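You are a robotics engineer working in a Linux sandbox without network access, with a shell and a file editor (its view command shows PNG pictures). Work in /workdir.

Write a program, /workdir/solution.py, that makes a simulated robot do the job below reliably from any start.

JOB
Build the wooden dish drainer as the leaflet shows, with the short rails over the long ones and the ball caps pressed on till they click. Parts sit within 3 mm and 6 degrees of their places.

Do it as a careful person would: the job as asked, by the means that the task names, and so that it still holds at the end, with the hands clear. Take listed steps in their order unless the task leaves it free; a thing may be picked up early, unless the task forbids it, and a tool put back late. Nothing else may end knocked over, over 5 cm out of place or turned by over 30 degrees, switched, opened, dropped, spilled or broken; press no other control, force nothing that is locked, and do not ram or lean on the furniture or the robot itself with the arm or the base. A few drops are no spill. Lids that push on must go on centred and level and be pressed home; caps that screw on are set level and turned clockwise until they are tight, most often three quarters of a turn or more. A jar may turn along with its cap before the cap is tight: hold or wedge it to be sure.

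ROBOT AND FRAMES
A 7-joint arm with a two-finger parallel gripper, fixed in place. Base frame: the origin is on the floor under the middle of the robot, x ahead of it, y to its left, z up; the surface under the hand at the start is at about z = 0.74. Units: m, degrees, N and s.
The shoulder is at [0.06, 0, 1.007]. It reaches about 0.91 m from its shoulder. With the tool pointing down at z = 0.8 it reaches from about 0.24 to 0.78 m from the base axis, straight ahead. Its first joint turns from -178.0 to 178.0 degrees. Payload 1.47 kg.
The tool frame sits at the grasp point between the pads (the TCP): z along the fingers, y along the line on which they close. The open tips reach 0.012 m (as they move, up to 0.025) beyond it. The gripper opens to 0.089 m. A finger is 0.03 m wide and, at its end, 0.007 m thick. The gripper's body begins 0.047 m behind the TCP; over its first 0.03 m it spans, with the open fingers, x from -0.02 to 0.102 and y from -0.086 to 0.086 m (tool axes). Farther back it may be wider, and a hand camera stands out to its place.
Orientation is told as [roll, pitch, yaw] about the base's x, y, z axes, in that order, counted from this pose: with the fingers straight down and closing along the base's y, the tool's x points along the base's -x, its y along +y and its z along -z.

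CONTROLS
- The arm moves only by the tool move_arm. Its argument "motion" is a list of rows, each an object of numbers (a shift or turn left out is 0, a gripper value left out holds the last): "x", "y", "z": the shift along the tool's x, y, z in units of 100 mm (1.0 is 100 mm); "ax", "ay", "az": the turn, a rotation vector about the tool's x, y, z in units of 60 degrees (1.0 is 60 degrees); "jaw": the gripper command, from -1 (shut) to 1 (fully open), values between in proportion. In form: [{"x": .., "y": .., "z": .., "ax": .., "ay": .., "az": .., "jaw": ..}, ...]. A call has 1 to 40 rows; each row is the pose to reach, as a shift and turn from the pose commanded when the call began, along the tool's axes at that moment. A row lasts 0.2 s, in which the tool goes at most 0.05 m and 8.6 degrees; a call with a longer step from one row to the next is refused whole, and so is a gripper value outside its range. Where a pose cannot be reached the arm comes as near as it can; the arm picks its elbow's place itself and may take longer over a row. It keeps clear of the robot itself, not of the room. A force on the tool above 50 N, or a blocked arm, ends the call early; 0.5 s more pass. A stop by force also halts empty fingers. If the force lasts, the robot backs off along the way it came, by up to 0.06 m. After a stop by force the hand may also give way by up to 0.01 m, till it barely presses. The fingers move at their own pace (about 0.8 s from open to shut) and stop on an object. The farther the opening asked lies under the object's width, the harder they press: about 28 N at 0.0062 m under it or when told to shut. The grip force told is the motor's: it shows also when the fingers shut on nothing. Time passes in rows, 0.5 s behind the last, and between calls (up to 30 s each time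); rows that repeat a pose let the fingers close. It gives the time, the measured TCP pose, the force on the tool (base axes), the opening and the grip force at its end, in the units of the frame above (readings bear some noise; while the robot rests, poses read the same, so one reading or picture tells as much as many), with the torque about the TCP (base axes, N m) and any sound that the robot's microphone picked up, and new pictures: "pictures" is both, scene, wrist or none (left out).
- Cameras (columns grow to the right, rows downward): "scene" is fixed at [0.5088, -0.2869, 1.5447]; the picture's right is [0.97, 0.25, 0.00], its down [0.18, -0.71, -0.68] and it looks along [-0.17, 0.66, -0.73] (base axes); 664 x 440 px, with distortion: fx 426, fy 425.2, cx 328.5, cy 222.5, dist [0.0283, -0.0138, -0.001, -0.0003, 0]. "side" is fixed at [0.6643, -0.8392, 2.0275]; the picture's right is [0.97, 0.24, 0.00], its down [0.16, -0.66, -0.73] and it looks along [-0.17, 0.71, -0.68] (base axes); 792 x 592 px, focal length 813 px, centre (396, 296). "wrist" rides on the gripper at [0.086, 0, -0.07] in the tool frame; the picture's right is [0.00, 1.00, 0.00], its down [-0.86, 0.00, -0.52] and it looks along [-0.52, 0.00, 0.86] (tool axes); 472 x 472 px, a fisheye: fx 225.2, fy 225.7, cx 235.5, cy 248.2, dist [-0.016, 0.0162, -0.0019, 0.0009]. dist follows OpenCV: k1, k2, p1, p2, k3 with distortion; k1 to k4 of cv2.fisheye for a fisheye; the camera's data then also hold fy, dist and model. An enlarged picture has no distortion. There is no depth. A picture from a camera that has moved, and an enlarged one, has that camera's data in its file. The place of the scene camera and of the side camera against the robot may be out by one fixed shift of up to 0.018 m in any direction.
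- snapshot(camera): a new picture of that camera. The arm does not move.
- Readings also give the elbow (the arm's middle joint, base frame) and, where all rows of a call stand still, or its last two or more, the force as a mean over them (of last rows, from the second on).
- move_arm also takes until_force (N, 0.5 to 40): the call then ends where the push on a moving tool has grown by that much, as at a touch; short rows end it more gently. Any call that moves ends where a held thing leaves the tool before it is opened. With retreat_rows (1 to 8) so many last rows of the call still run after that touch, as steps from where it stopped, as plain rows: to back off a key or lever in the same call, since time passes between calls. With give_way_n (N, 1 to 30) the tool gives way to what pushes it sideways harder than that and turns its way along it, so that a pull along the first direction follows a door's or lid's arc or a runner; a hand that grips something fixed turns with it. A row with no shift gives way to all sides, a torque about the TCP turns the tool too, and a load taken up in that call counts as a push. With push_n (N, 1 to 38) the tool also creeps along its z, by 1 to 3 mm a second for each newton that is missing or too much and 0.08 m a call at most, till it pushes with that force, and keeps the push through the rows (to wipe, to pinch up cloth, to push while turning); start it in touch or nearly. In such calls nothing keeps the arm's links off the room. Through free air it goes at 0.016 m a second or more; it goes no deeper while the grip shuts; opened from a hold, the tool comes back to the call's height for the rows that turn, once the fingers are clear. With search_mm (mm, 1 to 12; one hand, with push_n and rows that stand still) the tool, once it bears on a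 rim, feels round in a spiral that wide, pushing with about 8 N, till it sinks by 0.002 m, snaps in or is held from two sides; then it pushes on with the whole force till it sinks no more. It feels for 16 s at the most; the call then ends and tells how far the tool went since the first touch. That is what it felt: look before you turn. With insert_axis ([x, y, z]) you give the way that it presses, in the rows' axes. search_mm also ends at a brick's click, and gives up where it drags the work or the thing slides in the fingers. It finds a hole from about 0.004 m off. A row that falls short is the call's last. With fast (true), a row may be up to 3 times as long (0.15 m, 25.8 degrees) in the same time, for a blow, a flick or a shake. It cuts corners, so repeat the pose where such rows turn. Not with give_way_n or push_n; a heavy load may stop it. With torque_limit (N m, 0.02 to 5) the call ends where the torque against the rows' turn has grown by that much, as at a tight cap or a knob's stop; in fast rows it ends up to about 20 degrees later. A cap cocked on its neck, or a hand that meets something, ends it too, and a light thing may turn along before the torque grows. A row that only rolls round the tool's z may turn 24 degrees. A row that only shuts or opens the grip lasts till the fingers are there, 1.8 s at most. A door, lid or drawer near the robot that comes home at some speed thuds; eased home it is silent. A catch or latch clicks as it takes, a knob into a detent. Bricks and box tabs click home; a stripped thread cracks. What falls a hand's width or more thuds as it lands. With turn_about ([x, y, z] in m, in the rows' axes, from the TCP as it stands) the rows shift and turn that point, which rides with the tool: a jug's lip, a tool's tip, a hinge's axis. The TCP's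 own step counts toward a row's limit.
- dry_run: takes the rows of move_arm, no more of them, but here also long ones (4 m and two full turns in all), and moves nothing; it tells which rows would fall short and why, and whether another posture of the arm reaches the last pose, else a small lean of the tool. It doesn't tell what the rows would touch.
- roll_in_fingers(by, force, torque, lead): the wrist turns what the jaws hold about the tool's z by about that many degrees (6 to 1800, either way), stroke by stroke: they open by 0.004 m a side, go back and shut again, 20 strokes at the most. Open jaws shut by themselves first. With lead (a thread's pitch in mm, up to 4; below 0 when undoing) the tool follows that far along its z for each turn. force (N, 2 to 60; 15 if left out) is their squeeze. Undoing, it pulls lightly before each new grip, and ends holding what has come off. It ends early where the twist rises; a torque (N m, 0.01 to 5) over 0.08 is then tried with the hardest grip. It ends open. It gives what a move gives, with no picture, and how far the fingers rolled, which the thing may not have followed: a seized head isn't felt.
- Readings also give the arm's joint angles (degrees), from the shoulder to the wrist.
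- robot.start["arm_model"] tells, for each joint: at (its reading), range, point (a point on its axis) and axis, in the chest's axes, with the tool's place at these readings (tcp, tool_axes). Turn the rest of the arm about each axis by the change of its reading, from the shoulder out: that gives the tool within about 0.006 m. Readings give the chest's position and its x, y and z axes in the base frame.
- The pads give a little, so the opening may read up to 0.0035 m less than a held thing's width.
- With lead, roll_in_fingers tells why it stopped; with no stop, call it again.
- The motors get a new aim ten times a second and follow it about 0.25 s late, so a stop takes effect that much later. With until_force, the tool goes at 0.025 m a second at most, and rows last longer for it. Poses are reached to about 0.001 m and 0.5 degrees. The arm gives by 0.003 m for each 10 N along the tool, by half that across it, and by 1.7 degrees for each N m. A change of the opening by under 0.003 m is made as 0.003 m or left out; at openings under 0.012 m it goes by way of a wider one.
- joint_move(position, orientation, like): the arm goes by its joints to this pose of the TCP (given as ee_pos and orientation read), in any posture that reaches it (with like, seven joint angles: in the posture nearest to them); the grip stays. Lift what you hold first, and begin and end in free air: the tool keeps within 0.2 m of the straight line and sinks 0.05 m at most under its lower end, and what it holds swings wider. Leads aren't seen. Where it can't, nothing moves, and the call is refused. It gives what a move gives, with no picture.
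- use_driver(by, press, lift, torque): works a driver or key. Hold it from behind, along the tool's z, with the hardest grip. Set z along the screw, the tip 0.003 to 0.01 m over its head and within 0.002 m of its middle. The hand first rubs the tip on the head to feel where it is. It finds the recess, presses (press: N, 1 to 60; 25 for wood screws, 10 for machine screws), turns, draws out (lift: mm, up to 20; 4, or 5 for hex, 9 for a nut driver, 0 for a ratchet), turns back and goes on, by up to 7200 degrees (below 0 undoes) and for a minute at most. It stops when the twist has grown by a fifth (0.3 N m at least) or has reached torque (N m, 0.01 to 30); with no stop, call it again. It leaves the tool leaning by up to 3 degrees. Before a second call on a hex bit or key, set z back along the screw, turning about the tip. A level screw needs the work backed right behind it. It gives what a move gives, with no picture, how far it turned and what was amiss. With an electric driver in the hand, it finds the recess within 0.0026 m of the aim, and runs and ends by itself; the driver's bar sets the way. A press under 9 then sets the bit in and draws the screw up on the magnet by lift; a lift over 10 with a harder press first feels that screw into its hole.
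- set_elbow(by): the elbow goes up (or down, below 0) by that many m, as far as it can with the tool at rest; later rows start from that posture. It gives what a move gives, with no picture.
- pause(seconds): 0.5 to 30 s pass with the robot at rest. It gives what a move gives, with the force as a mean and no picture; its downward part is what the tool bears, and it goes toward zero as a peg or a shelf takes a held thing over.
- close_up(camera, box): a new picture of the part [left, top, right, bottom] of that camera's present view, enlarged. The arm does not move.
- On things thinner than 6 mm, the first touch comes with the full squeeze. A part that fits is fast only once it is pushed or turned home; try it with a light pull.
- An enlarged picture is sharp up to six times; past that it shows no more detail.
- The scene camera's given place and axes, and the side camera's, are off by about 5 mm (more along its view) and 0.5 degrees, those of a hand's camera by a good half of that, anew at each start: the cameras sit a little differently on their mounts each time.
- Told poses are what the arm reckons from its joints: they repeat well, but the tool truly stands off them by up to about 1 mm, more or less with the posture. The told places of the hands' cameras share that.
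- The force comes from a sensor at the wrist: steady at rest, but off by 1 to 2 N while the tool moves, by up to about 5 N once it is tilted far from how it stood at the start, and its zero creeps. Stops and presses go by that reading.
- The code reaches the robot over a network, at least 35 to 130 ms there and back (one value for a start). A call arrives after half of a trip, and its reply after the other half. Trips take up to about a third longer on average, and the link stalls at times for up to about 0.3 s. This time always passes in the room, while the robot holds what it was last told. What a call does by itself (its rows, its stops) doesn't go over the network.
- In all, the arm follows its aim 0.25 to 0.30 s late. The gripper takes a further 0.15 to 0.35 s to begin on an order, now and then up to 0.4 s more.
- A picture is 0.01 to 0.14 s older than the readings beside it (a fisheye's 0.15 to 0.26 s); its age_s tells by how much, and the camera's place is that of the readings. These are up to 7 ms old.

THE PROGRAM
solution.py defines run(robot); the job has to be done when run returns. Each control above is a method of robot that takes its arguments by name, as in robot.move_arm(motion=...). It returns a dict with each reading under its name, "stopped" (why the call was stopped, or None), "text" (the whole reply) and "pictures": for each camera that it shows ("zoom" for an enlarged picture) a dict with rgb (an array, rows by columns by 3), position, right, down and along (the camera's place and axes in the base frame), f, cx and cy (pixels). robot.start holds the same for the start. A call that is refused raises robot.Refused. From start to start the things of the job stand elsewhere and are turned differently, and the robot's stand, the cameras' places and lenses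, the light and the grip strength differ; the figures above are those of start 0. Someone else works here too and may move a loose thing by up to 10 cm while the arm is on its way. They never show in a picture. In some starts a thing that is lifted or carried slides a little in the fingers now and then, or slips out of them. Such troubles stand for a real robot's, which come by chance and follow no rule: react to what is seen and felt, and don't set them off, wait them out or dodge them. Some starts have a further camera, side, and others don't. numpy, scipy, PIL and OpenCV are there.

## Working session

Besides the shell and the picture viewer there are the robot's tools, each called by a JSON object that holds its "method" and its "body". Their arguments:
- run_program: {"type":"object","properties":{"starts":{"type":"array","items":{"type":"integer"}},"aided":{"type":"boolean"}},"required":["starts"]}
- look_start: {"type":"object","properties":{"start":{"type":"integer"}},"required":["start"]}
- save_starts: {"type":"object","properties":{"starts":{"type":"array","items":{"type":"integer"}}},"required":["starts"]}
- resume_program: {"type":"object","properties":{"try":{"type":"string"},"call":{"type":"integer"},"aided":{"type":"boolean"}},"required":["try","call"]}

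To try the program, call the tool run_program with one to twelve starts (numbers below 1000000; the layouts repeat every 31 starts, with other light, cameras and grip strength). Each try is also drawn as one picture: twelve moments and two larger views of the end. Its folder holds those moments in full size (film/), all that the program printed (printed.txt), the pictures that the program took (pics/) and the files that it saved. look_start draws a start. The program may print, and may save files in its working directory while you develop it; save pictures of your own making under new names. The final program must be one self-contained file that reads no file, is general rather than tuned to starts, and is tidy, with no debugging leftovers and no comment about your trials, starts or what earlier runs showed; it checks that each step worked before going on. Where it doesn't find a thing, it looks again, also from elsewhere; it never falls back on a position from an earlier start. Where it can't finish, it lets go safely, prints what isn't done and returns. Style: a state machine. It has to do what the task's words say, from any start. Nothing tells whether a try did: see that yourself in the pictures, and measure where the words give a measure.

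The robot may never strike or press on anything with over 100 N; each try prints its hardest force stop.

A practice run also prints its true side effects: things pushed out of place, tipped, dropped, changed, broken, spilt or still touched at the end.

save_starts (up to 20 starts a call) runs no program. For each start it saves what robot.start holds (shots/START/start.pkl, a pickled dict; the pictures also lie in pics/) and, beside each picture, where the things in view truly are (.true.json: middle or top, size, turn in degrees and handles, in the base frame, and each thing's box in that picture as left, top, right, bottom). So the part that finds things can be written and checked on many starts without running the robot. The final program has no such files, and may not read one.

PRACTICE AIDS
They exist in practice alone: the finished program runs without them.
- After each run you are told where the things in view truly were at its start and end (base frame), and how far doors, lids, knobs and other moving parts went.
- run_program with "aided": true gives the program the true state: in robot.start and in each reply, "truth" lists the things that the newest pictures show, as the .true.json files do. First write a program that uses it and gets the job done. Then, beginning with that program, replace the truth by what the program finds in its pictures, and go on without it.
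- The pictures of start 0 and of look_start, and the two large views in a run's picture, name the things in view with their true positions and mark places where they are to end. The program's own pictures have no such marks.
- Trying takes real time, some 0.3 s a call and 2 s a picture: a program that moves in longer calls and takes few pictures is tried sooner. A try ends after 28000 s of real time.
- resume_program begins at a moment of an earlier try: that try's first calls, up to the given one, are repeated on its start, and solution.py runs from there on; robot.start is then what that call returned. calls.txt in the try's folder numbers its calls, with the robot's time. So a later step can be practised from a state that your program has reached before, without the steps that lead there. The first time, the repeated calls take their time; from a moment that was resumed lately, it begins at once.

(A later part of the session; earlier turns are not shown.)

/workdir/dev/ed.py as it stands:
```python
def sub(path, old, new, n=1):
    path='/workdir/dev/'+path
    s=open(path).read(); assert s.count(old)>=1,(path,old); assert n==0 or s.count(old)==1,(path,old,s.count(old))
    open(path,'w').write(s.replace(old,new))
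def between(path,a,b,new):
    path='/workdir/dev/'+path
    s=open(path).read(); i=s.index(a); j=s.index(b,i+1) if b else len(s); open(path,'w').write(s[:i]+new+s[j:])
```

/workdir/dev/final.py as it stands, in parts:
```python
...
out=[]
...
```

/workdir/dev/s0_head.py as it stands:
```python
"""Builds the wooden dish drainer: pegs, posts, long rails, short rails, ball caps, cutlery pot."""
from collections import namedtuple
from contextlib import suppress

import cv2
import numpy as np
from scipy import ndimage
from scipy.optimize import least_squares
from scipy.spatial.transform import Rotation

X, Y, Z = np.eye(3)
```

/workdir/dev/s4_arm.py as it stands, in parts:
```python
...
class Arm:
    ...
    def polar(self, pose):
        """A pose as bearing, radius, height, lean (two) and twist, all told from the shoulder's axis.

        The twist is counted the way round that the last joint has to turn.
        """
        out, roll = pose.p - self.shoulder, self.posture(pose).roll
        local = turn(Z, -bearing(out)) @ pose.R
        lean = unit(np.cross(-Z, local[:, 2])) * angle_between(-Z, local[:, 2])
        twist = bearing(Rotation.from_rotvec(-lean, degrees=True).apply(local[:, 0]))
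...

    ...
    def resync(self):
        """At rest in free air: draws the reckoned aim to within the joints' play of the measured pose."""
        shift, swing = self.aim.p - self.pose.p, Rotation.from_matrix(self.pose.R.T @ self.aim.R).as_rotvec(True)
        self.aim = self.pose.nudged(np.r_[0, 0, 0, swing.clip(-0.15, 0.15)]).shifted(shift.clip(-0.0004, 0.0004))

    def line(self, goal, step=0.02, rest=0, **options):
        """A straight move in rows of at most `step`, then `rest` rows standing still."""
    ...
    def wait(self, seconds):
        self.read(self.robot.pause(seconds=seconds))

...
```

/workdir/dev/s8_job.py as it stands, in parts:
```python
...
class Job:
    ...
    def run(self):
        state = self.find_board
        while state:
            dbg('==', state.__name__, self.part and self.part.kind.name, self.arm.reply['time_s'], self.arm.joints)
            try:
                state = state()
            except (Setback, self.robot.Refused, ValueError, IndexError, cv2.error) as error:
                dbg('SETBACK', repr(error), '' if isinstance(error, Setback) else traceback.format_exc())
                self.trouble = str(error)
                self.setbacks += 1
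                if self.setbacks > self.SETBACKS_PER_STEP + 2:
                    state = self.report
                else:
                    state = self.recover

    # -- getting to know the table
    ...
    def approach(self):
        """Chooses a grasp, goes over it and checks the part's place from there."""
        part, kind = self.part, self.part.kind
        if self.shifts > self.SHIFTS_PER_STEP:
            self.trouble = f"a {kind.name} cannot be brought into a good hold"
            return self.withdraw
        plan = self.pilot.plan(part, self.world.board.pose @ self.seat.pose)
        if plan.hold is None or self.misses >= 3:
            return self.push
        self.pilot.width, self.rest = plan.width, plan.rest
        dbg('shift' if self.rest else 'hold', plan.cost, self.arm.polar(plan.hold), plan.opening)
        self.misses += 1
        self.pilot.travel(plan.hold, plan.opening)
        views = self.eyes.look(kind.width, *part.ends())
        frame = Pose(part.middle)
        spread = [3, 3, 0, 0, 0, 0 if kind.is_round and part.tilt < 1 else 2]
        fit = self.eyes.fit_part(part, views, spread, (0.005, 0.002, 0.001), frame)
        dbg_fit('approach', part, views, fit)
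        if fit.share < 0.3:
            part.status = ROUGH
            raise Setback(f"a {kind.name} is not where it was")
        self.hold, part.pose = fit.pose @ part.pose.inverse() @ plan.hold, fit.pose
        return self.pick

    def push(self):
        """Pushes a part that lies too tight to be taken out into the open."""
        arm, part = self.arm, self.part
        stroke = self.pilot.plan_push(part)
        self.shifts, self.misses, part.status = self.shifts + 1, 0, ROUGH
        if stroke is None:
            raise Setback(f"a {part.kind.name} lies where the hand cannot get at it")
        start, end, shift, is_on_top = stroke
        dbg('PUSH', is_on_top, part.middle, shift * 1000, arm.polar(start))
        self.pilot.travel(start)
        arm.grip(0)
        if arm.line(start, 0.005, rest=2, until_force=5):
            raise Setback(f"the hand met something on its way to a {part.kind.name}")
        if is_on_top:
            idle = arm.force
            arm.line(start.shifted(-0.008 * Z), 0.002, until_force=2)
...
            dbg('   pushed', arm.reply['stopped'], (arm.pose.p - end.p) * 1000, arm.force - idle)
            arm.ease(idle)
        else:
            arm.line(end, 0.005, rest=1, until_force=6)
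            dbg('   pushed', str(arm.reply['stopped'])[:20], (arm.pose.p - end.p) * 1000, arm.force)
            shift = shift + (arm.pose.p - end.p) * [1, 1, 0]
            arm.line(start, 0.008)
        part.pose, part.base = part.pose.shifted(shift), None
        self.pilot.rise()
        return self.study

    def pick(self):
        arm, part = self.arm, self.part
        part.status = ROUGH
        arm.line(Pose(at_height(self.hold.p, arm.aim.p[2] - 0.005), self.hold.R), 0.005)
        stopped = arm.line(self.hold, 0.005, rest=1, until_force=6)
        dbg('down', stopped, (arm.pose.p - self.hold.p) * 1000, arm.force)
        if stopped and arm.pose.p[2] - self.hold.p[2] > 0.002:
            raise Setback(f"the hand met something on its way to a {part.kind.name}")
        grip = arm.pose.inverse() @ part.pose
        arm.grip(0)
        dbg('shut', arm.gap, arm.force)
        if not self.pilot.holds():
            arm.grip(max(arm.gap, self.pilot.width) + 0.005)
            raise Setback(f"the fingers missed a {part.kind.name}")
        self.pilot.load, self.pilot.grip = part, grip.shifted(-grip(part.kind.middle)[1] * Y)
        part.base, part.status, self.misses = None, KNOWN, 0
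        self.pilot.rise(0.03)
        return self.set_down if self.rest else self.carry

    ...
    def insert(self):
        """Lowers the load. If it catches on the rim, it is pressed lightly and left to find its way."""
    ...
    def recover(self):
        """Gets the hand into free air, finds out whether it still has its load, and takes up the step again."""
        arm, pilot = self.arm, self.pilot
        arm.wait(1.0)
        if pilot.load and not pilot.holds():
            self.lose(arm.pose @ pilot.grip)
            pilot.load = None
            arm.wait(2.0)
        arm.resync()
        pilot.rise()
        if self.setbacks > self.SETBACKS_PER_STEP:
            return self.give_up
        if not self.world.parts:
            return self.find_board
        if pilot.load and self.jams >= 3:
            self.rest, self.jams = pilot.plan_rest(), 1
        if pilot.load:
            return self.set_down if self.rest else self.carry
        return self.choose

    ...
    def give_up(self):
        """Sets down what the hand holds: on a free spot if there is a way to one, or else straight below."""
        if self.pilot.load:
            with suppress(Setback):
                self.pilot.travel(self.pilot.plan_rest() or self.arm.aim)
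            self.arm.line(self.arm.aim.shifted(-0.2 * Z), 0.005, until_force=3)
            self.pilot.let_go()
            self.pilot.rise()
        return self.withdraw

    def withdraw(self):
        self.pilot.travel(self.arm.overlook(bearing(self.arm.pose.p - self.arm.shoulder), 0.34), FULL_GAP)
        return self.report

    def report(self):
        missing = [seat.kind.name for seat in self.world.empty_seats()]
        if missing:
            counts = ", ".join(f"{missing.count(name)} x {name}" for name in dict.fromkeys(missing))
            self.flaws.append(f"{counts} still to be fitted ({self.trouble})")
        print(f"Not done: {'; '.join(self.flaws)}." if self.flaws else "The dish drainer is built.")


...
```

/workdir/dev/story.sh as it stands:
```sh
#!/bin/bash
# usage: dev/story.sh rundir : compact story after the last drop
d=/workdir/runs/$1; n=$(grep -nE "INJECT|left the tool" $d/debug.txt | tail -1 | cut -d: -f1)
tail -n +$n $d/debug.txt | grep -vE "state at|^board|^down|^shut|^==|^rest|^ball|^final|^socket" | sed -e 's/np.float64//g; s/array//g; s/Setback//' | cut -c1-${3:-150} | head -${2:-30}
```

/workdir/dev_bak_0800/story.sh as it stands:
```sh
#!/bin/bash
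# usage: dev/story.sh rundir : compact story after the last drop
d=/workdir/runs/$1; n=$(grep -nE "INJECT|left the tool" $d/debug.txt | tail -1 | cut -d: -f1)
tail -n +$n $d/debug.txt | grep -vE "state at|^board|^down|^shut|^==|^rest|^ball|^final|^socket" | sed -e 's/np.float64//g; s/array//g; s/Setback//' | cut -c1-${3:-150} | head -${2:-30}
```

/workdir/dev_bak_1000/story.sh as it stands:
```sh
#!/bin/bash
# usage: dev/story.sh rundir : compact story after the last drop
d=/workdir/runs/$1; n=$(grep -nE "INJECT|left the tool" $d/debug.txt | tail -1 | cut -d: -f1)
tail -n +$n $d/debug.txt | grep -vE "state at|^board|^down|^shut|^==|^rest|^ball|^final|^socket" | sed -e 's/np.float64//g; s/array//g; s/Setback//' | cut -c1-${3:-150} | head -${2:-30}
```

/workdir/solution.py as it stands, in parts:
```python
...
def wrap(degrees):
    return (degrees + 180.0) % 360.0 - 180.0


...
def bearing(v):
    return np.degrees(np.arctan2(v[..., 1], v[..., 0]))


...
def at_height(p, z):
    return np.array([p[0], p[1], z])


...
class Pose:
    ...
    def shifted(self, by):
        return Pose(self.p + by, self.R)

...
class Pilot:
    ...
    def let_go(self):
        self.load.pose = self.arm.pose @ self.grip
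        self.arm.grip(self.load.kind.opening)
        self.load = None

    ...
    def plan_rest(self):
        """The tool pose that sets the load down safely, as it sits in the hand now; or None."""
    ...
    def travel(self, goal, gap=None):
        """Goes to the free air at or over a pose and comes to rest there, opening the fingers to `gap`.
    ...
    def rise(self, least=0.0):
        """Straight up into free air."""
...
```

{"method": "run_program", "body": {"starts": [75,76,77,78,79,80], "aided": true}}

```text
start 75: the program ran to its end; ended at 2286 s after 1138 calls; force stops 0; side effects: none; picture: runs/044_start75/film.png
truly, at the start (base frame, m): drilled drainer board middle [0.51, 0.0, 0.752], turned -90.0 degrees; plate peg middle [0.46, -0.245, 0.807], turned -90.0 degrees; plate peg middle [0.46, -0.315, 0.807], turned -90.0 degrees; plate peg middle [0.46, -0.385, 0.807], turned -90.0 degrees; plate peg middle [0.52, -0.245, 0.807], turned -90.0 degrees; plate peg middle [0.52, -0.315, 0.807], turned -90.0 degrees; plate peg middle [0.52, -0.385, 0.807], turned -90.0 degrees; corner post middle [0.6, -0.228, 0.8], turned -90.0 degrees; corner post middle [0.6, -0.286, 0.8], turned -90.0 degrees; corner post middle [0.6, -0.344, 0.8], turned -90.0 degrees; corner post middle [0.6, -0.402, 0.8], turned -90.0 degrees; long rail middle [0.475, 0.406, 0.767], turned 8.0 degrees; short rail middle [0.483, 0.351, 0.767], turned 8.0 degrees; long rail middle [0.491, 0.295, 0.767], turned 8.0 degrees; short rail middle [0.499, 0.24, 0.767], turned 8.0 degrees; cutlery pot middle [0.37, -0.375, 0.807], turned -90.0 degrees
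truly, at the end (base frame, m): drilled drainer board middle [0.51, 0.0, 0.752], turned -90.0 degrees; plate peg middle [0.55, 0.044, 0.801], turned 27.0 degrees; plate peg middle [0.47, 0.088, 0.801], turned -30.0 degrees; plate peg middle [0.47, 0.0, 0.801], turned -30.0 degrees; plate peg middle [0.55, 0.088, 0.801], turned 175.0 degrees; plate peg middle [0.55, 0.0, 0.801], turned -120.0 degrees; plate peg middle [0.47, 0.044, 0.801], turned 27.0 degrees; corner post middle [0.612, 0.132, 0.794], turned -1.0 degrees; corner post middle [0.612, -0.132, 0.794], turned -72.0 degrees; corner post middle [0.408, 0.132, 0.794], turned 161.0 degrees; corner post middle [0.408, -0.132, 0.794], turned -75.0 degrees; long rail middle [0.409, 0.0, 0.815], turned -90.0 degrees; short rail middle [0.51, -0.132, 0.825], turned 0.0 degrees; long rail middle [0.613, 0.0, 0.815], turned 90.0 degrees; short rail middle [0.511, 0.132, 0.825], turned 0.0 degrees; cutlery pot middle [0.51, -0.072, 0.801], turned -160.0 degrees
The dish drainer is built.

start 76: the program ran to its end; ended at 1776 s after 911 calls; force stops 0; side effects: none; picture: runs/044_start76/film.png
truly, at the start (base frame, m): drilled drainer board middle [0.366, -0.308, 0.752], turned -129.0 degrees; plate peg middle [0.152, -0.428, 0.807], turned -135.0 degrees; plate peg middle [0.103, -0.477, 0.807], turned -135.0 degrees; plate peg middle [0.053, -0.527, 0.807], turned -135.0 degrees; plate peg middle [0.195, -0.47, 0.807], turned -135.0 degrees; plate peg middle [0.145, -0.52, 0.807], turned -135.0 degrees; plate peg middle [0.096, -0.569, 0.807], turned -135.0 degrees; corner post middle [0.263, -0.515, 0.8], turned -135.0 degrees; corner post middle [0.222, -0.556, 0.8], turned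 -135.0 degrees; corner post middle [0.181, -0.597, 0.8], turned -135.0 degrees; corner post middle [0.14, -0.638, 0.8], turned -135.0 degrees; long rail middle [0.641, 0.027, 0.767], turned -47.0 degrees; short rail middle [0.6, -0.012, 0.767], turned -47.0 degrees; long rail middle [0.559, -0.05, 0.767], turned -47.0 degrees; short rail middle [0.519, -0.088, 0.767], turned -47.0 degrees; cutlery pot middle [-0.003, -0.456, 0.807], turned -135.0 degrees
truly, at the end (base frame, m): drilled drainer board middle [0.367, -0.308, 0.752], turned -129.0 degrees; plate peg middle [0.425, -0.3, 0.801], turned 22.0 degrees; plate peg middle [0.391, -0.215, 0.801], turned -117.0 degrees; plate peg middle [0.336, -0.283, 0.801], turned -164.0 degrees; plate peg middle [0.453, -0.266, 0.801], turned -100.0 degrees; plate peg middle [0.398, -0.334, 0.801], turned 177.0 degrees; plate peg middle [0.364, -0.249, 0.801], turned -157.0 degrees; corner post middle [0.529, -0.272, 0.794], turned -25.0 degrees; corner post middle [0.361, -0.475, 0.794], turned -115.0 degrees; corner post middle [0.372, -0.142, 0.794], turned -150.0 degrees; corner post middle [0.204, -0.346, 0.794], turned -120.0 degrees; long rail middle [0.288, -0.244, 0.815], turned -129.0 degrees; short rail middle [0.283, -0.41, 0.825], turned -39.0 degrees; long rail middle [0.446, -0.374, 0.815], turned -130.0 degrees; short rail middle [0.45, -0.207, 0.825], turned -39.0 degrees; cutlery pot middle [0.321, -0.363, 0.801], turned -159.0 degrees
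The dish drainer is built.

start 77: the program ran to its end; ended at 1893 s after 940 calls; force stops 0; side effects: none; picture: runs/044_start77/film.png
truly, at the start (base frame, m): drilled drainer board middle [0.394, 0.454, 0.752], turned -39.0 degrees; plate peg middle [0.534, 0.258, 0.807], turned -45.0 degrees; plate peg middle [0.583, 0.208, 0.807], turned -45.0 degrees; plate peg middle [0.633, 0.159, 0.807], turned -45.0 degrees; plate peg middle [0.576, 0.3, 0.807], turned -45.0 degrees; plate peg middle [0.626, 0.251, 0.807], turned -45.0 degrees; plate peg middle [0.675, 0.201, 0.807], turned -45.0 degrees; corner post middle [0.621, 0.369, 0.8], turned -45.0 degrees; corner post middle [0.662, 0.328, 0.8], turned -45.0 degrees; corner post middle [0.703, 0.287, 0.8], turned -45.0 degrees; corner post middle [0.744, 0.246, 0.8], turned -45.0 degrees; long rail middle [0.121, 0.735, 0.767], turned 46.0 degrees; short rail middle [0.161, 0.696, 0.767], turned 46.0 degrees; long rail middle [0.201, 0.657, 0.767], turned 46.0 degrees; short rail middle [0.242, 0.618, 0.767], turned 46.0 degrees; cutlery pot middle [0.551, 0.125, 0.807], turned -99.0 degrees
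truly, at the end (base frame, m): drilled drainer board middle [0.395, 0.454, 0.752], turned -39.0 degrees; plate peg middle [0.386, 0.513, 0.801], turned 62.0 degrees; plate peg middle [0.301, 0.479, 0.801], turned -25.0 degrees; plate peg middle [0.369, 0.424, 0.801], turned 39.0 degrees; plate peg middle [0.352, 0.541, 0.801], turned 174.0 degrees; plate peg middle [0.42, 0.485, 0.801], turned -12.0 degrees; plate peg middle [0.335, 0.451, 0.801], turned 52.0 degrees; corner post middle [0.357, 0.617, 0.794], turned 51.0 degrees; corner post middle [0.562, 0.45, 0.794], turned 21.0 degrees; corner post middle [0.228, 0.459, 0.794], turned 61.0 degrees; corner post middle [0.432, 0.292, 0.794], turned -25.0 degrees; long rail middle [0.33, 0.376, 0.815], turned -39.0 degrees; short rail middle [0.497, 0.371, 0.825], turned 51.0 degrees; long rail middle [0.46, 0.534, 0.815], turned 141.0 degrees; short rail middle [0.292, 0.538, 0.825], turned 51.0 degrees; cutlery pot middle [0.451, 0.408, 0.801], turned -153.0 degrees
The dish drainer is built.

start 78: the program ran to its end; ended at 1745 s after 859 calls; force stops 0; side effects: drainer knob0 on the floor; picture: runs/044_start78/film.png
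truly, at the start (base frame, m): drilled drainer board middle [0.488, 0.05, 0.752], turned -92.0 degrees; plate peg middle [0.41, -0.195, 0.807], turned -90.0 degrees; plate peg middle [0.41, -0.265, 0.807], turned -90.0 degrees; plate peg middle [0.41, -0.335, 0.807], turned -90.0 degrees; plate peg middle [0.47, -0.195, 0.807], turned -90.0 degrees; plate peg middle [0.47, -0.265, 0.807], turned -90.0 degrees; plate peg middle [0.47, -0.335, 0.807], turned -90.0 degrees; corner post middle [0.55, -0.178, 0.8], turned -90.0 degrees; corner post middle [0.55, -0.236, 0.8], turned -90.0 degrees; corner post middle [0.55, -0.294, 0.8], turned -90.0 degrees; corner post middle [0.55, -0.352, 0.8], turned -90.0 degrees; long rail middle [0.465, 0.49, 0.767], turned 2.0 degrees; short rail middle [0.467, 0.434, 0.767], turned 2.0 degrees; long rail middle [0.468, 0.378, 0.767], turned 2.0 degrees; short rail middle [0.47, 0.322, 0.767], turned 2.0 degrees; cutlery pot middle [0.347, -0.276, 0.807], turned 13.0 degrees
truly, at the end (base frame, m): drilled drainer board middle [0.488, 0.05, 0.752], turned -92.0 degrees; plate peg middle [0.529, 0.093, 0.801], turned 2.0 degrees; plate peg middle [0.451, 0.139, 0.801], turned -57.0 degrees; plate peg middle [0.448, 0.051, 0.801], turned 37.0 degrees; plate peg middle [0.531, 0.137, 0.801], turned 64.0 degrees; plate peg middle [0.528, 0.049, 0.801], turned 89.0 degrees; plate peg middle [0.449, 0.095, 0.801], turned 85.0 degrees; corner post middle [0.594, 0.179, 0.794], turned 28.0 degrees; corner post middle [0.586, -0.085, 0.794], turned -16.0 degrees; corner post middle [0.39, 0.185, 0.794], turned 92.0 degrees; corner post middle [0.382, -0.079, 0.794], turned -77.0 degrees; long rail middle [0.386, 0.054, 0.815],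 turned -92.0 degrees; short rail middle [0.484, -0.082, 0.825], turned 178.0 degrees; long rail middle [0.59, 0.047, 0.815], turned -92.0 degrees; short rail middle [0.493, 0.182, 0.825], turned -2.0 degrees; cutlery pot middle [0.347, -0.276, 0.807], turned 13.0 degrees
Not done: 4 x ball cap, 1 x cutlery pot still to be fitted (a ball cap cannot be found).

start 79: the program ran to its end; ended at 1773 s after 892 calls; force stops 0; side effects: none; picture: runs/044_start79/film.png
truly, at the start (base frame, m): drilled drainer board middle [0.535, 0.021, 0.752], turned -89.0 degrees; plate peg middle [0.46, -0.245, 0.807], turned -90.0 degrees; plate peg middle [0.46, -0.315, 0.807], turned -90.0 degrees; plate peg middle [0.46, -0.385, 0.807], turned -90.0 degrees; plate peg middle [0.52, -0.245, 0.807], turned -90.0 degrees; plate peg middle [0.52, -0.315, 0.807], turned -90.0 degrees; plate peg middle [0.52, -0.385, 0.807], turned -90.0 degrees; corner post middle [0.6, -0.228, 0.8], turned -90.0 degrees; corner post middle [0.6, -0.286, 0.8], turned -90.0 degrees; corner post middle [0.6, -0.344, 0.8], turned -90.0 degrees; corner post middle [0.6, -0.402, 0.8], turned -90.0 degrees; long rail middle [0.461, 0.433, 0.767], turned -2.0 degrees; short rail middle [0.46, 0.377, 0.767], turned -2.0 degrees; long rail middle [0.458, 0.321, 0.767], turned -2.0 degrees; short rail middle [0.457, 0.265, 0.767], turned -2.0 degrees; cutlery pot middle [0.389, -0.334, 0.807], turned 96.0 degrees
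truly, at the end (base frame, m): drilled drainer board middle [0.535, 0.021, 0.752], turned -89.0 degrees; plate peg middle [0.575, 0.066, 0.801], turned 1.0 degrees; plate peg middle [0.494, 0.109, 0.801], turned -61.0 degrees; plate peg middle [0.495, 0.021, 0.801], turned -113.0 degrees; plate peg middle [0.574, 0.11, 0.801], turned -44.0 degrees; plate peg middle [0.576, 0.022, 0.801], turned 1.0 degrees; plate peg middle [0.495, 0.065, 0.801], turned 1.0 degrees; corner post middle [0.636, 0.155, 0.794], turned 32.0 degrees; corner post middle [0.64, -0.109, 0.794], turned -59.0 degrees; corner post middle [0.432, 0.152, 0.794], turned 1.0 degrees; corner post middle [0.436, -0.112, 0.794], turned -78.0 degrees; long rail middle [0.434, 0.02, 0.815], turned 91.0 degrees; short rail middle [0.538, -0.111, 0.825], turned 1.0 degrees; long rail middle [0.638, 0.023, 0.815], turned -89.0 degrees; short rail middle [0.533, 0.153, 0.825], turned 1.0 degrees; cutlery pot middle [0.536, -0.051, 0.801], turned 49.0 degrees
The dish drainer is built.

start 80: the program ran to its end; ended at 1216 s after 646 calls; force stops 0; side effects: none; picture: runs/044_start80/film.png
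truly, at the start (base frame, m): drilled drainer board middle [0.446, 0.418, 0.752], turned -44.0 degrees; plate peg middle [0.569, 0.223, 0.807], turned -45.0 degrees; plate peg middle [0.619, 0.173, 0.807], turned -45.0 degrees; plate peg middle [0.668, 0.124, 0.807], turned -45.0 degrees; plate peg middle [0.612, 0.265, 0.807], turned -45.0 degrees; plate peg middle [0.661, 0.216, 0.807], turned -45.0 degrees; plate peg middle [0.711, 0.166, 0.807], turned -45.0 degrees; corner post middle [0.656, 0.334, 0.8], turned -45.0 degrees; corner post middle [0.697, 0.293, 0.8], turned -45.0 degrees; corner post middle [0.738, 0.252, 0.8], turned -45.0 degrees; corner post middle [0.779, 0.211, 0.8], turned -45.0 degrees; long rail middle [0.124, 0.743, 0.767], turned 45.0 degrees; short rail middle [0.164, 0.703, 0.767], turned 45.0 degrees; long rail middle [0.203, 0.663, 0.767], turned 45.0 degrees; short rail middle [0.242, 0.623, 0.767], turned 45.0 degrees; cutlery pot middle [0.598, 0.067, 0.807], turned -45.0 degrees
truly, at the end (base frame, m): drilled drainer board middle [0.446, 0.418, 0.752], turned -44.0 degrees; plate peg middle [0.442, 0.477, 0.801], turned 31.0 degrees; plate peg middle [0.355, 0.45, 0.801], turned 35.0 degrees; plate peg middle [0.419, 0.389, 0.801], turned 46.0 degrees; plate peg middle [0.41, 0.507, 0.801], turned -14.0 degrees; plate peg middle [0.474, 0.447, 0.801], turned 46.0 degrees; plate peg middle [0.387, 0.419, 0.801], turned 46.0 degrees; corner post middle [0.422, 0.583, 0.794], turned 47.0 degrees; corner post middle [0.613, 0.4, 0.794], turned 17.0 degrees; corner post middle [0.281, 0.436, 0.794], turned 16.0 degrees; corner post middle [0.471, 0.253, 0.794], turned -89.0 degrees; long rail middle [0.376, 0.345, 0.815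], turned 136.0 degrees; short rail middle [0.542, 0.327, 0.825], turned 46.0 degrees; long rail middle [0.517, 0.492, 0.815], turned 136.0 degrees; short rail middle [0.351, 0.51, 0.825], turned 46.0 degrees; cutlery pot middle [0.499, 0.368, 0.801], turned -144.0 degrees
The dish drainer is built.
```

```bash
cd /workdir; for r in 75 76 77 78 79 80; do f=runs/044_start$r/debug.txt; echo "--- $r inj $(grep -c ^INJECT $f) nat $(grep -c "SETBACK.*left the tool" $f) push $(grep -c ^PUSH $f) $(grep TRUEEND $f | cut -c1-70) $(grep ^cpu $f)"; grep ^SETBACK $f | grep -v "injected\|left the tool" | cut -c17-80 | sort | uniq -c; done; dev/story.sh 044_start78 4 150; grep -B14 -m1 "INJECT ball" runs/044_start78/debug.txt | cut -c1-140 | grep -E "^(approach|hold|goal|INJ)"
```

```text
--- 75 inj 9 nat 3 push 2 TRUEEND 15 [(1.0, 'short rail', [-0.0, 1.0, -0.0], 0), (1.0, 'long rai cpu 576.3444 calls 1138
--- 76 inj 8 nat 0 push 0 TRUEEND 15 [(1.2, 'cutlery pot', [-1.1, -0.5, 0.0], 0), (1.0, 'long ra cpu 412.8761 calls 911
--- 77 inj 7 nat 0 push 0 TRUEEND 15 [(1.0, 'long rail', [0.2, 1.0, -0.0], 0), (1.0, 'cutlery po cpu 415.493 calls 940
      2 'a peg does not go in') 
--- 78 inj 6 nat 0 push 1 TRUEEND 15 [(200.6, 'cutlery pot', [198.1, -29.2, 12.5], 0), (1.1, 'sh cpu 415.2071 calls 859
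     24 'a ball cap cannot be found') 
      1 'the hand met something on its way to a peg') 
--- 79 inj 5 nat 0 push 0 TRUEEND 15 [(1.0, 'cutlery pot', [0.5, -0.8, 0.0], 0), (0.8, 'short ra cpu 384.6286 calls 892
      1 'a ball cap has caught on its pin') 
      1 'a ball cap is not where it was') 
--- 80 inj 3 nat 1 push 0 TRUEEND 15 [(0.9, 'plate peg', [-0.0, -0.9, 0.0], 0), (0.8, 'short rai cpu 260.4647 calls 646
INJECT ball cap 14 11 17 call 632
SETBACK ('injected drop') 
hunt [0.406  0.1482 0.772 ] []
SETBACK ('a ball cap cannot be found') 
hold 1.1876 [27.36  0.22  0.77 -3.03  9.53 17.64] 0.044
approach ball cap [0.2575 0.1015 0.7391] [-0.37 -0.14  0.    0.    0.    0.  ] 106 0.7794
goal [18.51  0.56  0.86  1.22  9.93 -5.33]
INJECT ball cap 14 11 17 call 632
```

```bash
cd /workdir && cat dev/final.sh dev/final.py | head -60; dev/final.sh; wc -l solution.py; grep -n -i "dbg\|debug\|trial\|start [0-9]\|layout" solution.py; sed -n '/^class View/,/^class Fit/p' solution.py | sed -n '40,190p'
```

```text
#!/bin/bash
cd /workdir; python3 dev/final.py "$@" && python3 dev/lint.py ${1:-solution.py}
import glob,re,sys
lines=''.join(open(f).read() for f in sorted(glob.glob('/workdir/dev/s[0-9]*.py'))).split('\n')
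out=[]
for l in lines:
    if re.match(r'\s*dbg',l):
        if out[-1].rstrip().endswith(':') and 'SLID' in l: out.pop()
        continue
    out.append(l)
s='\n'.join(out); assert 'dbg' not in s and 'traceback' not in s
open(sys.argv[1] if len(sys.argv)>1 else '/workdir/solution.py','w').write(s)
for i,l in enumerate(out):
    if len(l)>120: print('long',i+1,l.strip()[:80])
print(len(out),'lines')
long 529 return np.array([bearing(out), np.hypot(out[0], out[1]), pose.p[2], lean[0], lea
long 2021 arm.line(arm.aim.shifted((end.p - start.p) * [1, 1, 0]), 0.003, push_n=3, insert
2250 lines
2249 solution.py
1638:        trials = self.rng.uniform([-140, -15, 0, 0, -25], [140, 35, 1, 30, 25], (400, 5))
1639:        for twist, lean, further, above, aside in trials:
            radius = np.linalg.norm(xy, axis=-1, keepdims=True) + 1e-12
            theta = radius
            for _ in range(5):
                theta = radius / np.polyval([*self.dist[::-1], 1], theta ** 2)
            q = np.concatenate([xy / radius * np.sin(theta), np.cos(theta)], -1)
        else:
            if self.model:
                xy = cv2.undistortPoints(xy.reshape(-1, 1, 2), np.eye(3), np.array(self.dist)).reshape(xy.shape)
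            q = np.concatenate([xy, np.ones_like(xy[..., :1])], -1)
        return unit(q) @ self.pose.R.T

    def on_plane(self, pixels, z):
        rays = self.rays(pixels)
        return self.eye + rays * (z - self.eye[2]) / np.minimum(rays[..., 2:], -1e-6)

    def inside(self, pixels):
        ok = np.all((pixels >= 1) & (pixels <= [self.width - 2, self.height - 2]), -1)
        if self.model == "fisheye":
            ok &= np.linalg.norm((pixels - self.centre) / self.focal, axis=-1) < 1.08
        return ok

    def lookup(self, pixels, image):
        """Values of an image of the picture's size at pixels; NaN outside the picture."""
        count = pixels.size // 2
        rows = np.zeros((count // 1024 + 1, 1024, 2), np.float32)
        rows.reshape(-1, 2)[:count] = pixels.reshape(-1, 2)
        values = cv2.remap(image, rows, None, cv2.INTER_LINEAR).reshape(-1, *image.shape[2:])[:count]
        values = values.reshape(pixels.shape[:-1] + image.shape[2:])
        values[~self.inside(pixels)] = np.nan
        return values

    def sample(self, points):
        return self.lookup(self.project(points), self.rgb)

    def pixel_size(self, point):
        """Width in metres that one pixel covers at a point."""
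        d = np.asarray(point) - self.eye
        slant = 1.0 if self.model == "fisheye" else np.maximum(unit(d) @ self.pose.R[:, 2], 0.2) ** 1.5
        return np.linalg.norm(d, axis=-1) * slant / self.focal[0]

    def hidden(self, points):
        """Which points lie behind something that is known to stand in the way."""
        blocked = np.zeros(points.shape[:-1], bool)
        for box in self.screens:
            blocked |= box.hides(self.eye, points)
        return blocked


# ---------------------------------------------------------------- solids and edge models

class Box:
    """An oriented box, used both as an obstacle and as something that blocks the view."""

    def __init__(self, pose, low, high):
        low, high = np.array(low, float), np.array(high, float)
        self.pose = pose @ Pose((low + high) / 2)
        self.half = np.abs(high - low) / 2

    def moved(self, pose):
        return Box(pose @ self.pose, -self.half, self.half)

    def distance(self, points):
        q = np.abs((points - self.pose.p) @ self.pose.R) - self.half
        return np.linalg.norm(np.maximum(q, 0), axis=-1) + np.minimum(q.max(-1), 0)

    def wires(self, count):
        """Points along the box's twelve edges."""
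        lines = np.array([[(t, a, b) for t in np.linspace(-1, 1, count)] for a in (1, -1) for b in (1, -1)])
        return self.pose(np.vstack([np.roll(lines, k, -1) for k in range(3)]).reshape(-1, 3) * self.half)

    def hides(self, eye, points, slack=0.002):
        start = (eye - self.pose.p) @ self.pose.R
        if np.all(np.abs(start) < self.half):
            return np.zeros(points.shape[:-1], bool)
        way = (points - eye) @ self.pose.R + 1e-12
        a, b = (-self.half - start) / way, (self.half - start) / way
        enter, leave = np.minimum(a, b).max(-1), np.maximum(a, b).min(-1)
        return (enter < leave) & (leave > 0) & (enter < 1 - slack / np.linalg.norm(way, axis=-1))


BRIGHT, DARK, EITHER = 1.0, -1.0, 0.0


def edge_rows(points, tangents, outward, sign):
    """Edge samples as rows: point, tangent, outward direction, and whether the inside is BRIGHT or DARK."""
    points, tangents, outward = np.broadcast_arrays(points, tangents, outward)
    return np.column_stack([points, tangents, outward, np.full(len(points), sign)])


def line_edges(a, b, outward, sign, spacing):
    a, b = np.array(a, float), np.array(b, float)
    count = max(2, int(np.linalg.norm(b - a) / spacing))
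    return edge_rows(a + np.outer((np.arange(count) + 0.5) / count, b - a), unit(b - a), outward, sign)


def arc_edges(centre, radius, sign, count=16, middle=0.0, span=360.0):
    angles = middle + span * ((np.arange(count) + 0.5) / count - 0.5)
    return edge_rows(np.array(centre) + radius * level(angles), level(angles + 90), level(angles), sign)


def rectangle_edges(length, width, z, sign, spacing, corner=0.002):
    a, b = length / 2, width / 2
    sides = [line_edges((corner - a, s * b, z), (a - corner, s * b, z), s * Y, sign, spacing) for s in (1, -1)]
    ends = [line_edges((s * a, corner - b, z), (s * a, b - corner, z), s * X, sign, spacing) for s in (1, -1)]
    return np.vstack(sides + ends)


def place_edges(edges, pose):
    return np.column_stack([pose(edges[:, :3]), edges[:, 3:6] @ pose.R.T, edges[:, 6:9] @ pose.R.T, edges[:, 9]])


class Profile:
    """A turned shape: (radius, z) corners in mm, from the middle of its foot round to the axis again.

    `creases` are the corners whose circles also show where they are not part of the outline.
    """

    def __init__(self, corners, creases):
        self.corners = np.array(corners, float) / 1000
        self.creases = creases
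        self.steps = np.diff(self.corners, axis=0)
        self.normals = unit(self.steps[:, ::-1] * [1, -1])
        self.radius, self.height = self.corners.max(0)
        self.solid = np.zeros((500, 140), np.uint8)
        cv2.fillPoly(self.solid, [np.round(self.corners * 4000 + [0, 4]).astype(np.int32)], 1)
        self.solid = cv2.erode(self.solid, np.ones((3, 3)))

    def edges(self, eye):
        """The edges that show from `eye`, given in the shape's own frame."""
        facing, away = bearing(eye), np.hypot(eye[0], eye[1]) + 1e-9
        rows = [self._circle(i, eye) for i in range(1, len(self.corners) - 1)]
        for (radius, z), step, (out, up) in zip(self.corners, self.steps, self.normals):
            cosine = (radius * out - (eye[2] - z) * up) / (away * out) if out > 0.05 else 2.0
            if abs(cosine) < 1 and np.hypot(*step) > 0.003:
                for side in level(facing + np.array([-1, 1]) * np.degrees(np.arccos(cosine))):
                    start = radius * side + z * Z
                    rows.append(line_edges(start, start + step[0] * side + step[1] * Z, side, EITHER, 0.003))
        edges = np.vstack(rows)
        probes = edges[:, :3] + np.geomspace(0.001, 0.08, 24)[:, None, None] * unit(eye - edges[:, :3])
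        cells = np.round(np.array([probes[..., 2] * 4000 + 4, np.hypot(probes[..., 0], probes[..., 1]) * 4000]))
        return edges[~ndimage.map_coordinates(self.solid, cells, order=0).any(0)]

    def _circle(self, i, eye):
        radius, z = self.corners[i]
        edges = arc_edges(z * Z, radius, EITHER, int(np.clip(3000 * radius, 24, 60)))
        sight = unit(eye - edges[:, :3])
        flat = np.column_stack([np.sum(sight * edges[:, 6:9], 1), sight[:, 2]])
        shown = np.sum(flat @ self.normals[i - 1:i + 1].T > 0, 1)
        clear = np.linalg.norm(np.cross(sight, edges[:, 3:6]), axis=1) > 0.3
        return edges[clear & ((shown == 1) | ((shown == 2) & (i in self.creases)))]
```

```bash
cd /workdir && cat > /tmp/e.py <<'E'
import sys; sys.path.insert(0,'dev')
from ed import *
sub('s0_head.py','''"""Builds the wooden dish drainer: pegs, posts, long rails, short rails, ball caps, cutlery pot."""
''','''"""Builds the wooden dish drainer in the leaflet's order: pegs, posts, long rails, short rails, ball caps, pot.

Everything is found with the wrist camera, by fitting the kit's shapes to edges in the pictures.
`Job`, at the end of the file, is the state machine:

    find_board -> survey -> choose -> ... -> choose -> inspect -> withdraw -> report

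    fitting a part:        approach -> pick -> carry -> align -> insert or feel_in -> release (-> press_cap)
    a loose or lost part:  (hunt ->) study
    a part lying badly:    approach -> push, or approach -> pick -> set_down; then study
    after a setback:       recover; after too many, give_up -> withdraw -> report
"""
''')
sub('s4_arm.py','''        return np.array([bearing(out), np.hypot(out[0], out[1]), pose.p[2], lean[0], lean[1], wrap(twist + roll) - roll])''',
'''        return np.array([bearing(out), np.hypot(*out[:2]), pose.p[2], *lean[:2], wrap(twist + roll) - roll])''')
sub('s8_job.py','''            idle = arm.force
            arm.line(start.shifted(-0.008 * Z), 0.002, until_force=2)
            arm.line(arm.aim.shifted((end.p - start.p) * [1, 1, 0]), 0.003, push_n=3, insert_axis=(-arm.aim.R[2]).tolist())
''','''            idle, way = arm.force, at_height(end.p - start.p, 0.0)
            arm.line(start.shifted(-0.008 * Z), 0.002, until_force=2)
            arm.line(arm.aim.shifted(way), 0.003, push_n=3, insert_axis=(-arm.aim.R[2]).tolist())
''')
sub('s8_job.py','''"""Pushes a part that lies too tight to be taken out into the open."""''','''"""Pushes or drags a part that lies too tight to be taken out into the open."""''')
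sub('s7_eyes.py','trials','samples',0)
sub('s8_job.py','''                if self.setbacks > self.SETBACKS_PER_STEP + 2:
                    state = self.report
                else:
                    state = self.recover
''','''                excess = self.setbacks - self.SETBACKS_PER_STEP
                state = self.recover if excess <= 0 else self.give_up if excess <= 2 else self.report
''')
sub('s8_job.py','''        if self.setbacks > self.SETBACKS_PER_STEP:
            return self.give_up
''','')
between('s8_job.py','''        if self.pilot.load:
            with suppress''','''        return self.withdraw

    def withdraw''','''        arm, pilot = self.arm, self.pilot
        arm.wait(1.0)
        arm.resync()
        if pilot.load:
            with suppress(Setback):
                pilot.rise()
                pilot.travel(pilot.plan_rest() or arm.aim)
            arm.line(arm.aim.shifted(-0.2 * Z), 0.005, until_force=3)
            pilot.let_go()
        pilot.rise()
''')
sub('s8_job.py','''    def pick(self):
''','''    def pick(self):
        """Comes down on the part, shuts the fingers, checks their opening and lifts."""
''')
sub('s8_job.py','''    def withdraw(self):
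''','''    def withdraw(self):
        """Takes the open hand well clear of the table."""
''')
sub('s8_job.py','''    def report(self):
''','''    def report(self):
        """Says what is done and what is not."""
''')
E
python3 /tmp/e.py; dev/final.sh; python3 -m pyflakes solution.py 2>/dev/null | head; sed -n '/^class Job/,/def find_board/p' solution.py; sed -n '/def give_up/,$p' solution.py
```

```text
2264 lines
class Job:
    """The state machine. Each state is a method that returns the next state, or None at the end."""

    SETBACKS_PER_STEP, SHIFTS_PER_STEP, PRESSES_PER_CAP, INSPECTIONS = 24, 14, 3, 3

    def __init__(self, robot):
        self.robot = robot
        self.arm, self.world = Arm(robot), World()
        self.pilot = Pilot(self.arm, self.world)
        self.eyes = Eyes(robot, self.arm, self.world, self.pilot)
        self.seat = self.part = self.hold = self.rest = self.goal = None
        self.setbacks = self.shifts = self.misses = self.jams = self.presses = self.inspections = 0
        self.is_board_checked = False
        self.last_seen, self.hunts = None, 0
        self.trouble, self.dead_ends, self.flaws = "", [], []

    def run(self):
        state = self.find_board
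        while state:
            try:
                state = state()
            except (Setback, self.robot.Refused, ValueError, IndexError, cv2.error) as error:
                self.trouble = str(error)
                self.setbacks += 1
                excess = self.setbacks - self.SETBACKS_PER_STEP
                state = self.recover if excess <= 0 else self.give_up if excess <= 2 else self.report

    # -- getting to know the table

    def find_board(self):
    def give_up(self):
        """Sets down what the hand holds: on a free spot if there is a way to one, or else straight below."""
        arm, pilot = self.arm, self.pilot
        arm.wait(1.0)
        arm.resync()
        if pilot.load:
            with suppress(Setback):
                pilot.rise()
                pilot.travel(pilot.plan_rest() or arm.aim)
            arm.line(arm.aim.shifted(-0.2 * Z), 0.005, until_force=3)
            pilot.let_go()
        pilot.rise()
        return self.withdraw

    def withdraw(self):
        """Takes the open hand well clear of the table."""
        self.pilot.travel(self.arm.overlook(bearing(self.arm.pose.p - self.arm.shoulder), 0.34), FULL_GAP)
        return self.report

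    def report(self):
        """Says what is done and what is not."""
        missing = [seat.kind.name for seat in self.world.empty_seats()]
        if missing:
            counts = ", ".join(f"{missing.count(name)} x {name}" for name in dict.fromkeys(missing))
            self.flaws.append(f"{counts} still to be fitted ({self.trouble})")
        print(f"Not done: {'; '.join(self.flaws)}." if self.flaws else "The dish drainer is built.")


def run(robot):
    Job(robot).run()
```

```bash
cd /workdir && cp solution.py final_v1.py && cp -r dev dev_bak_1100
```

```text
(no output)
```

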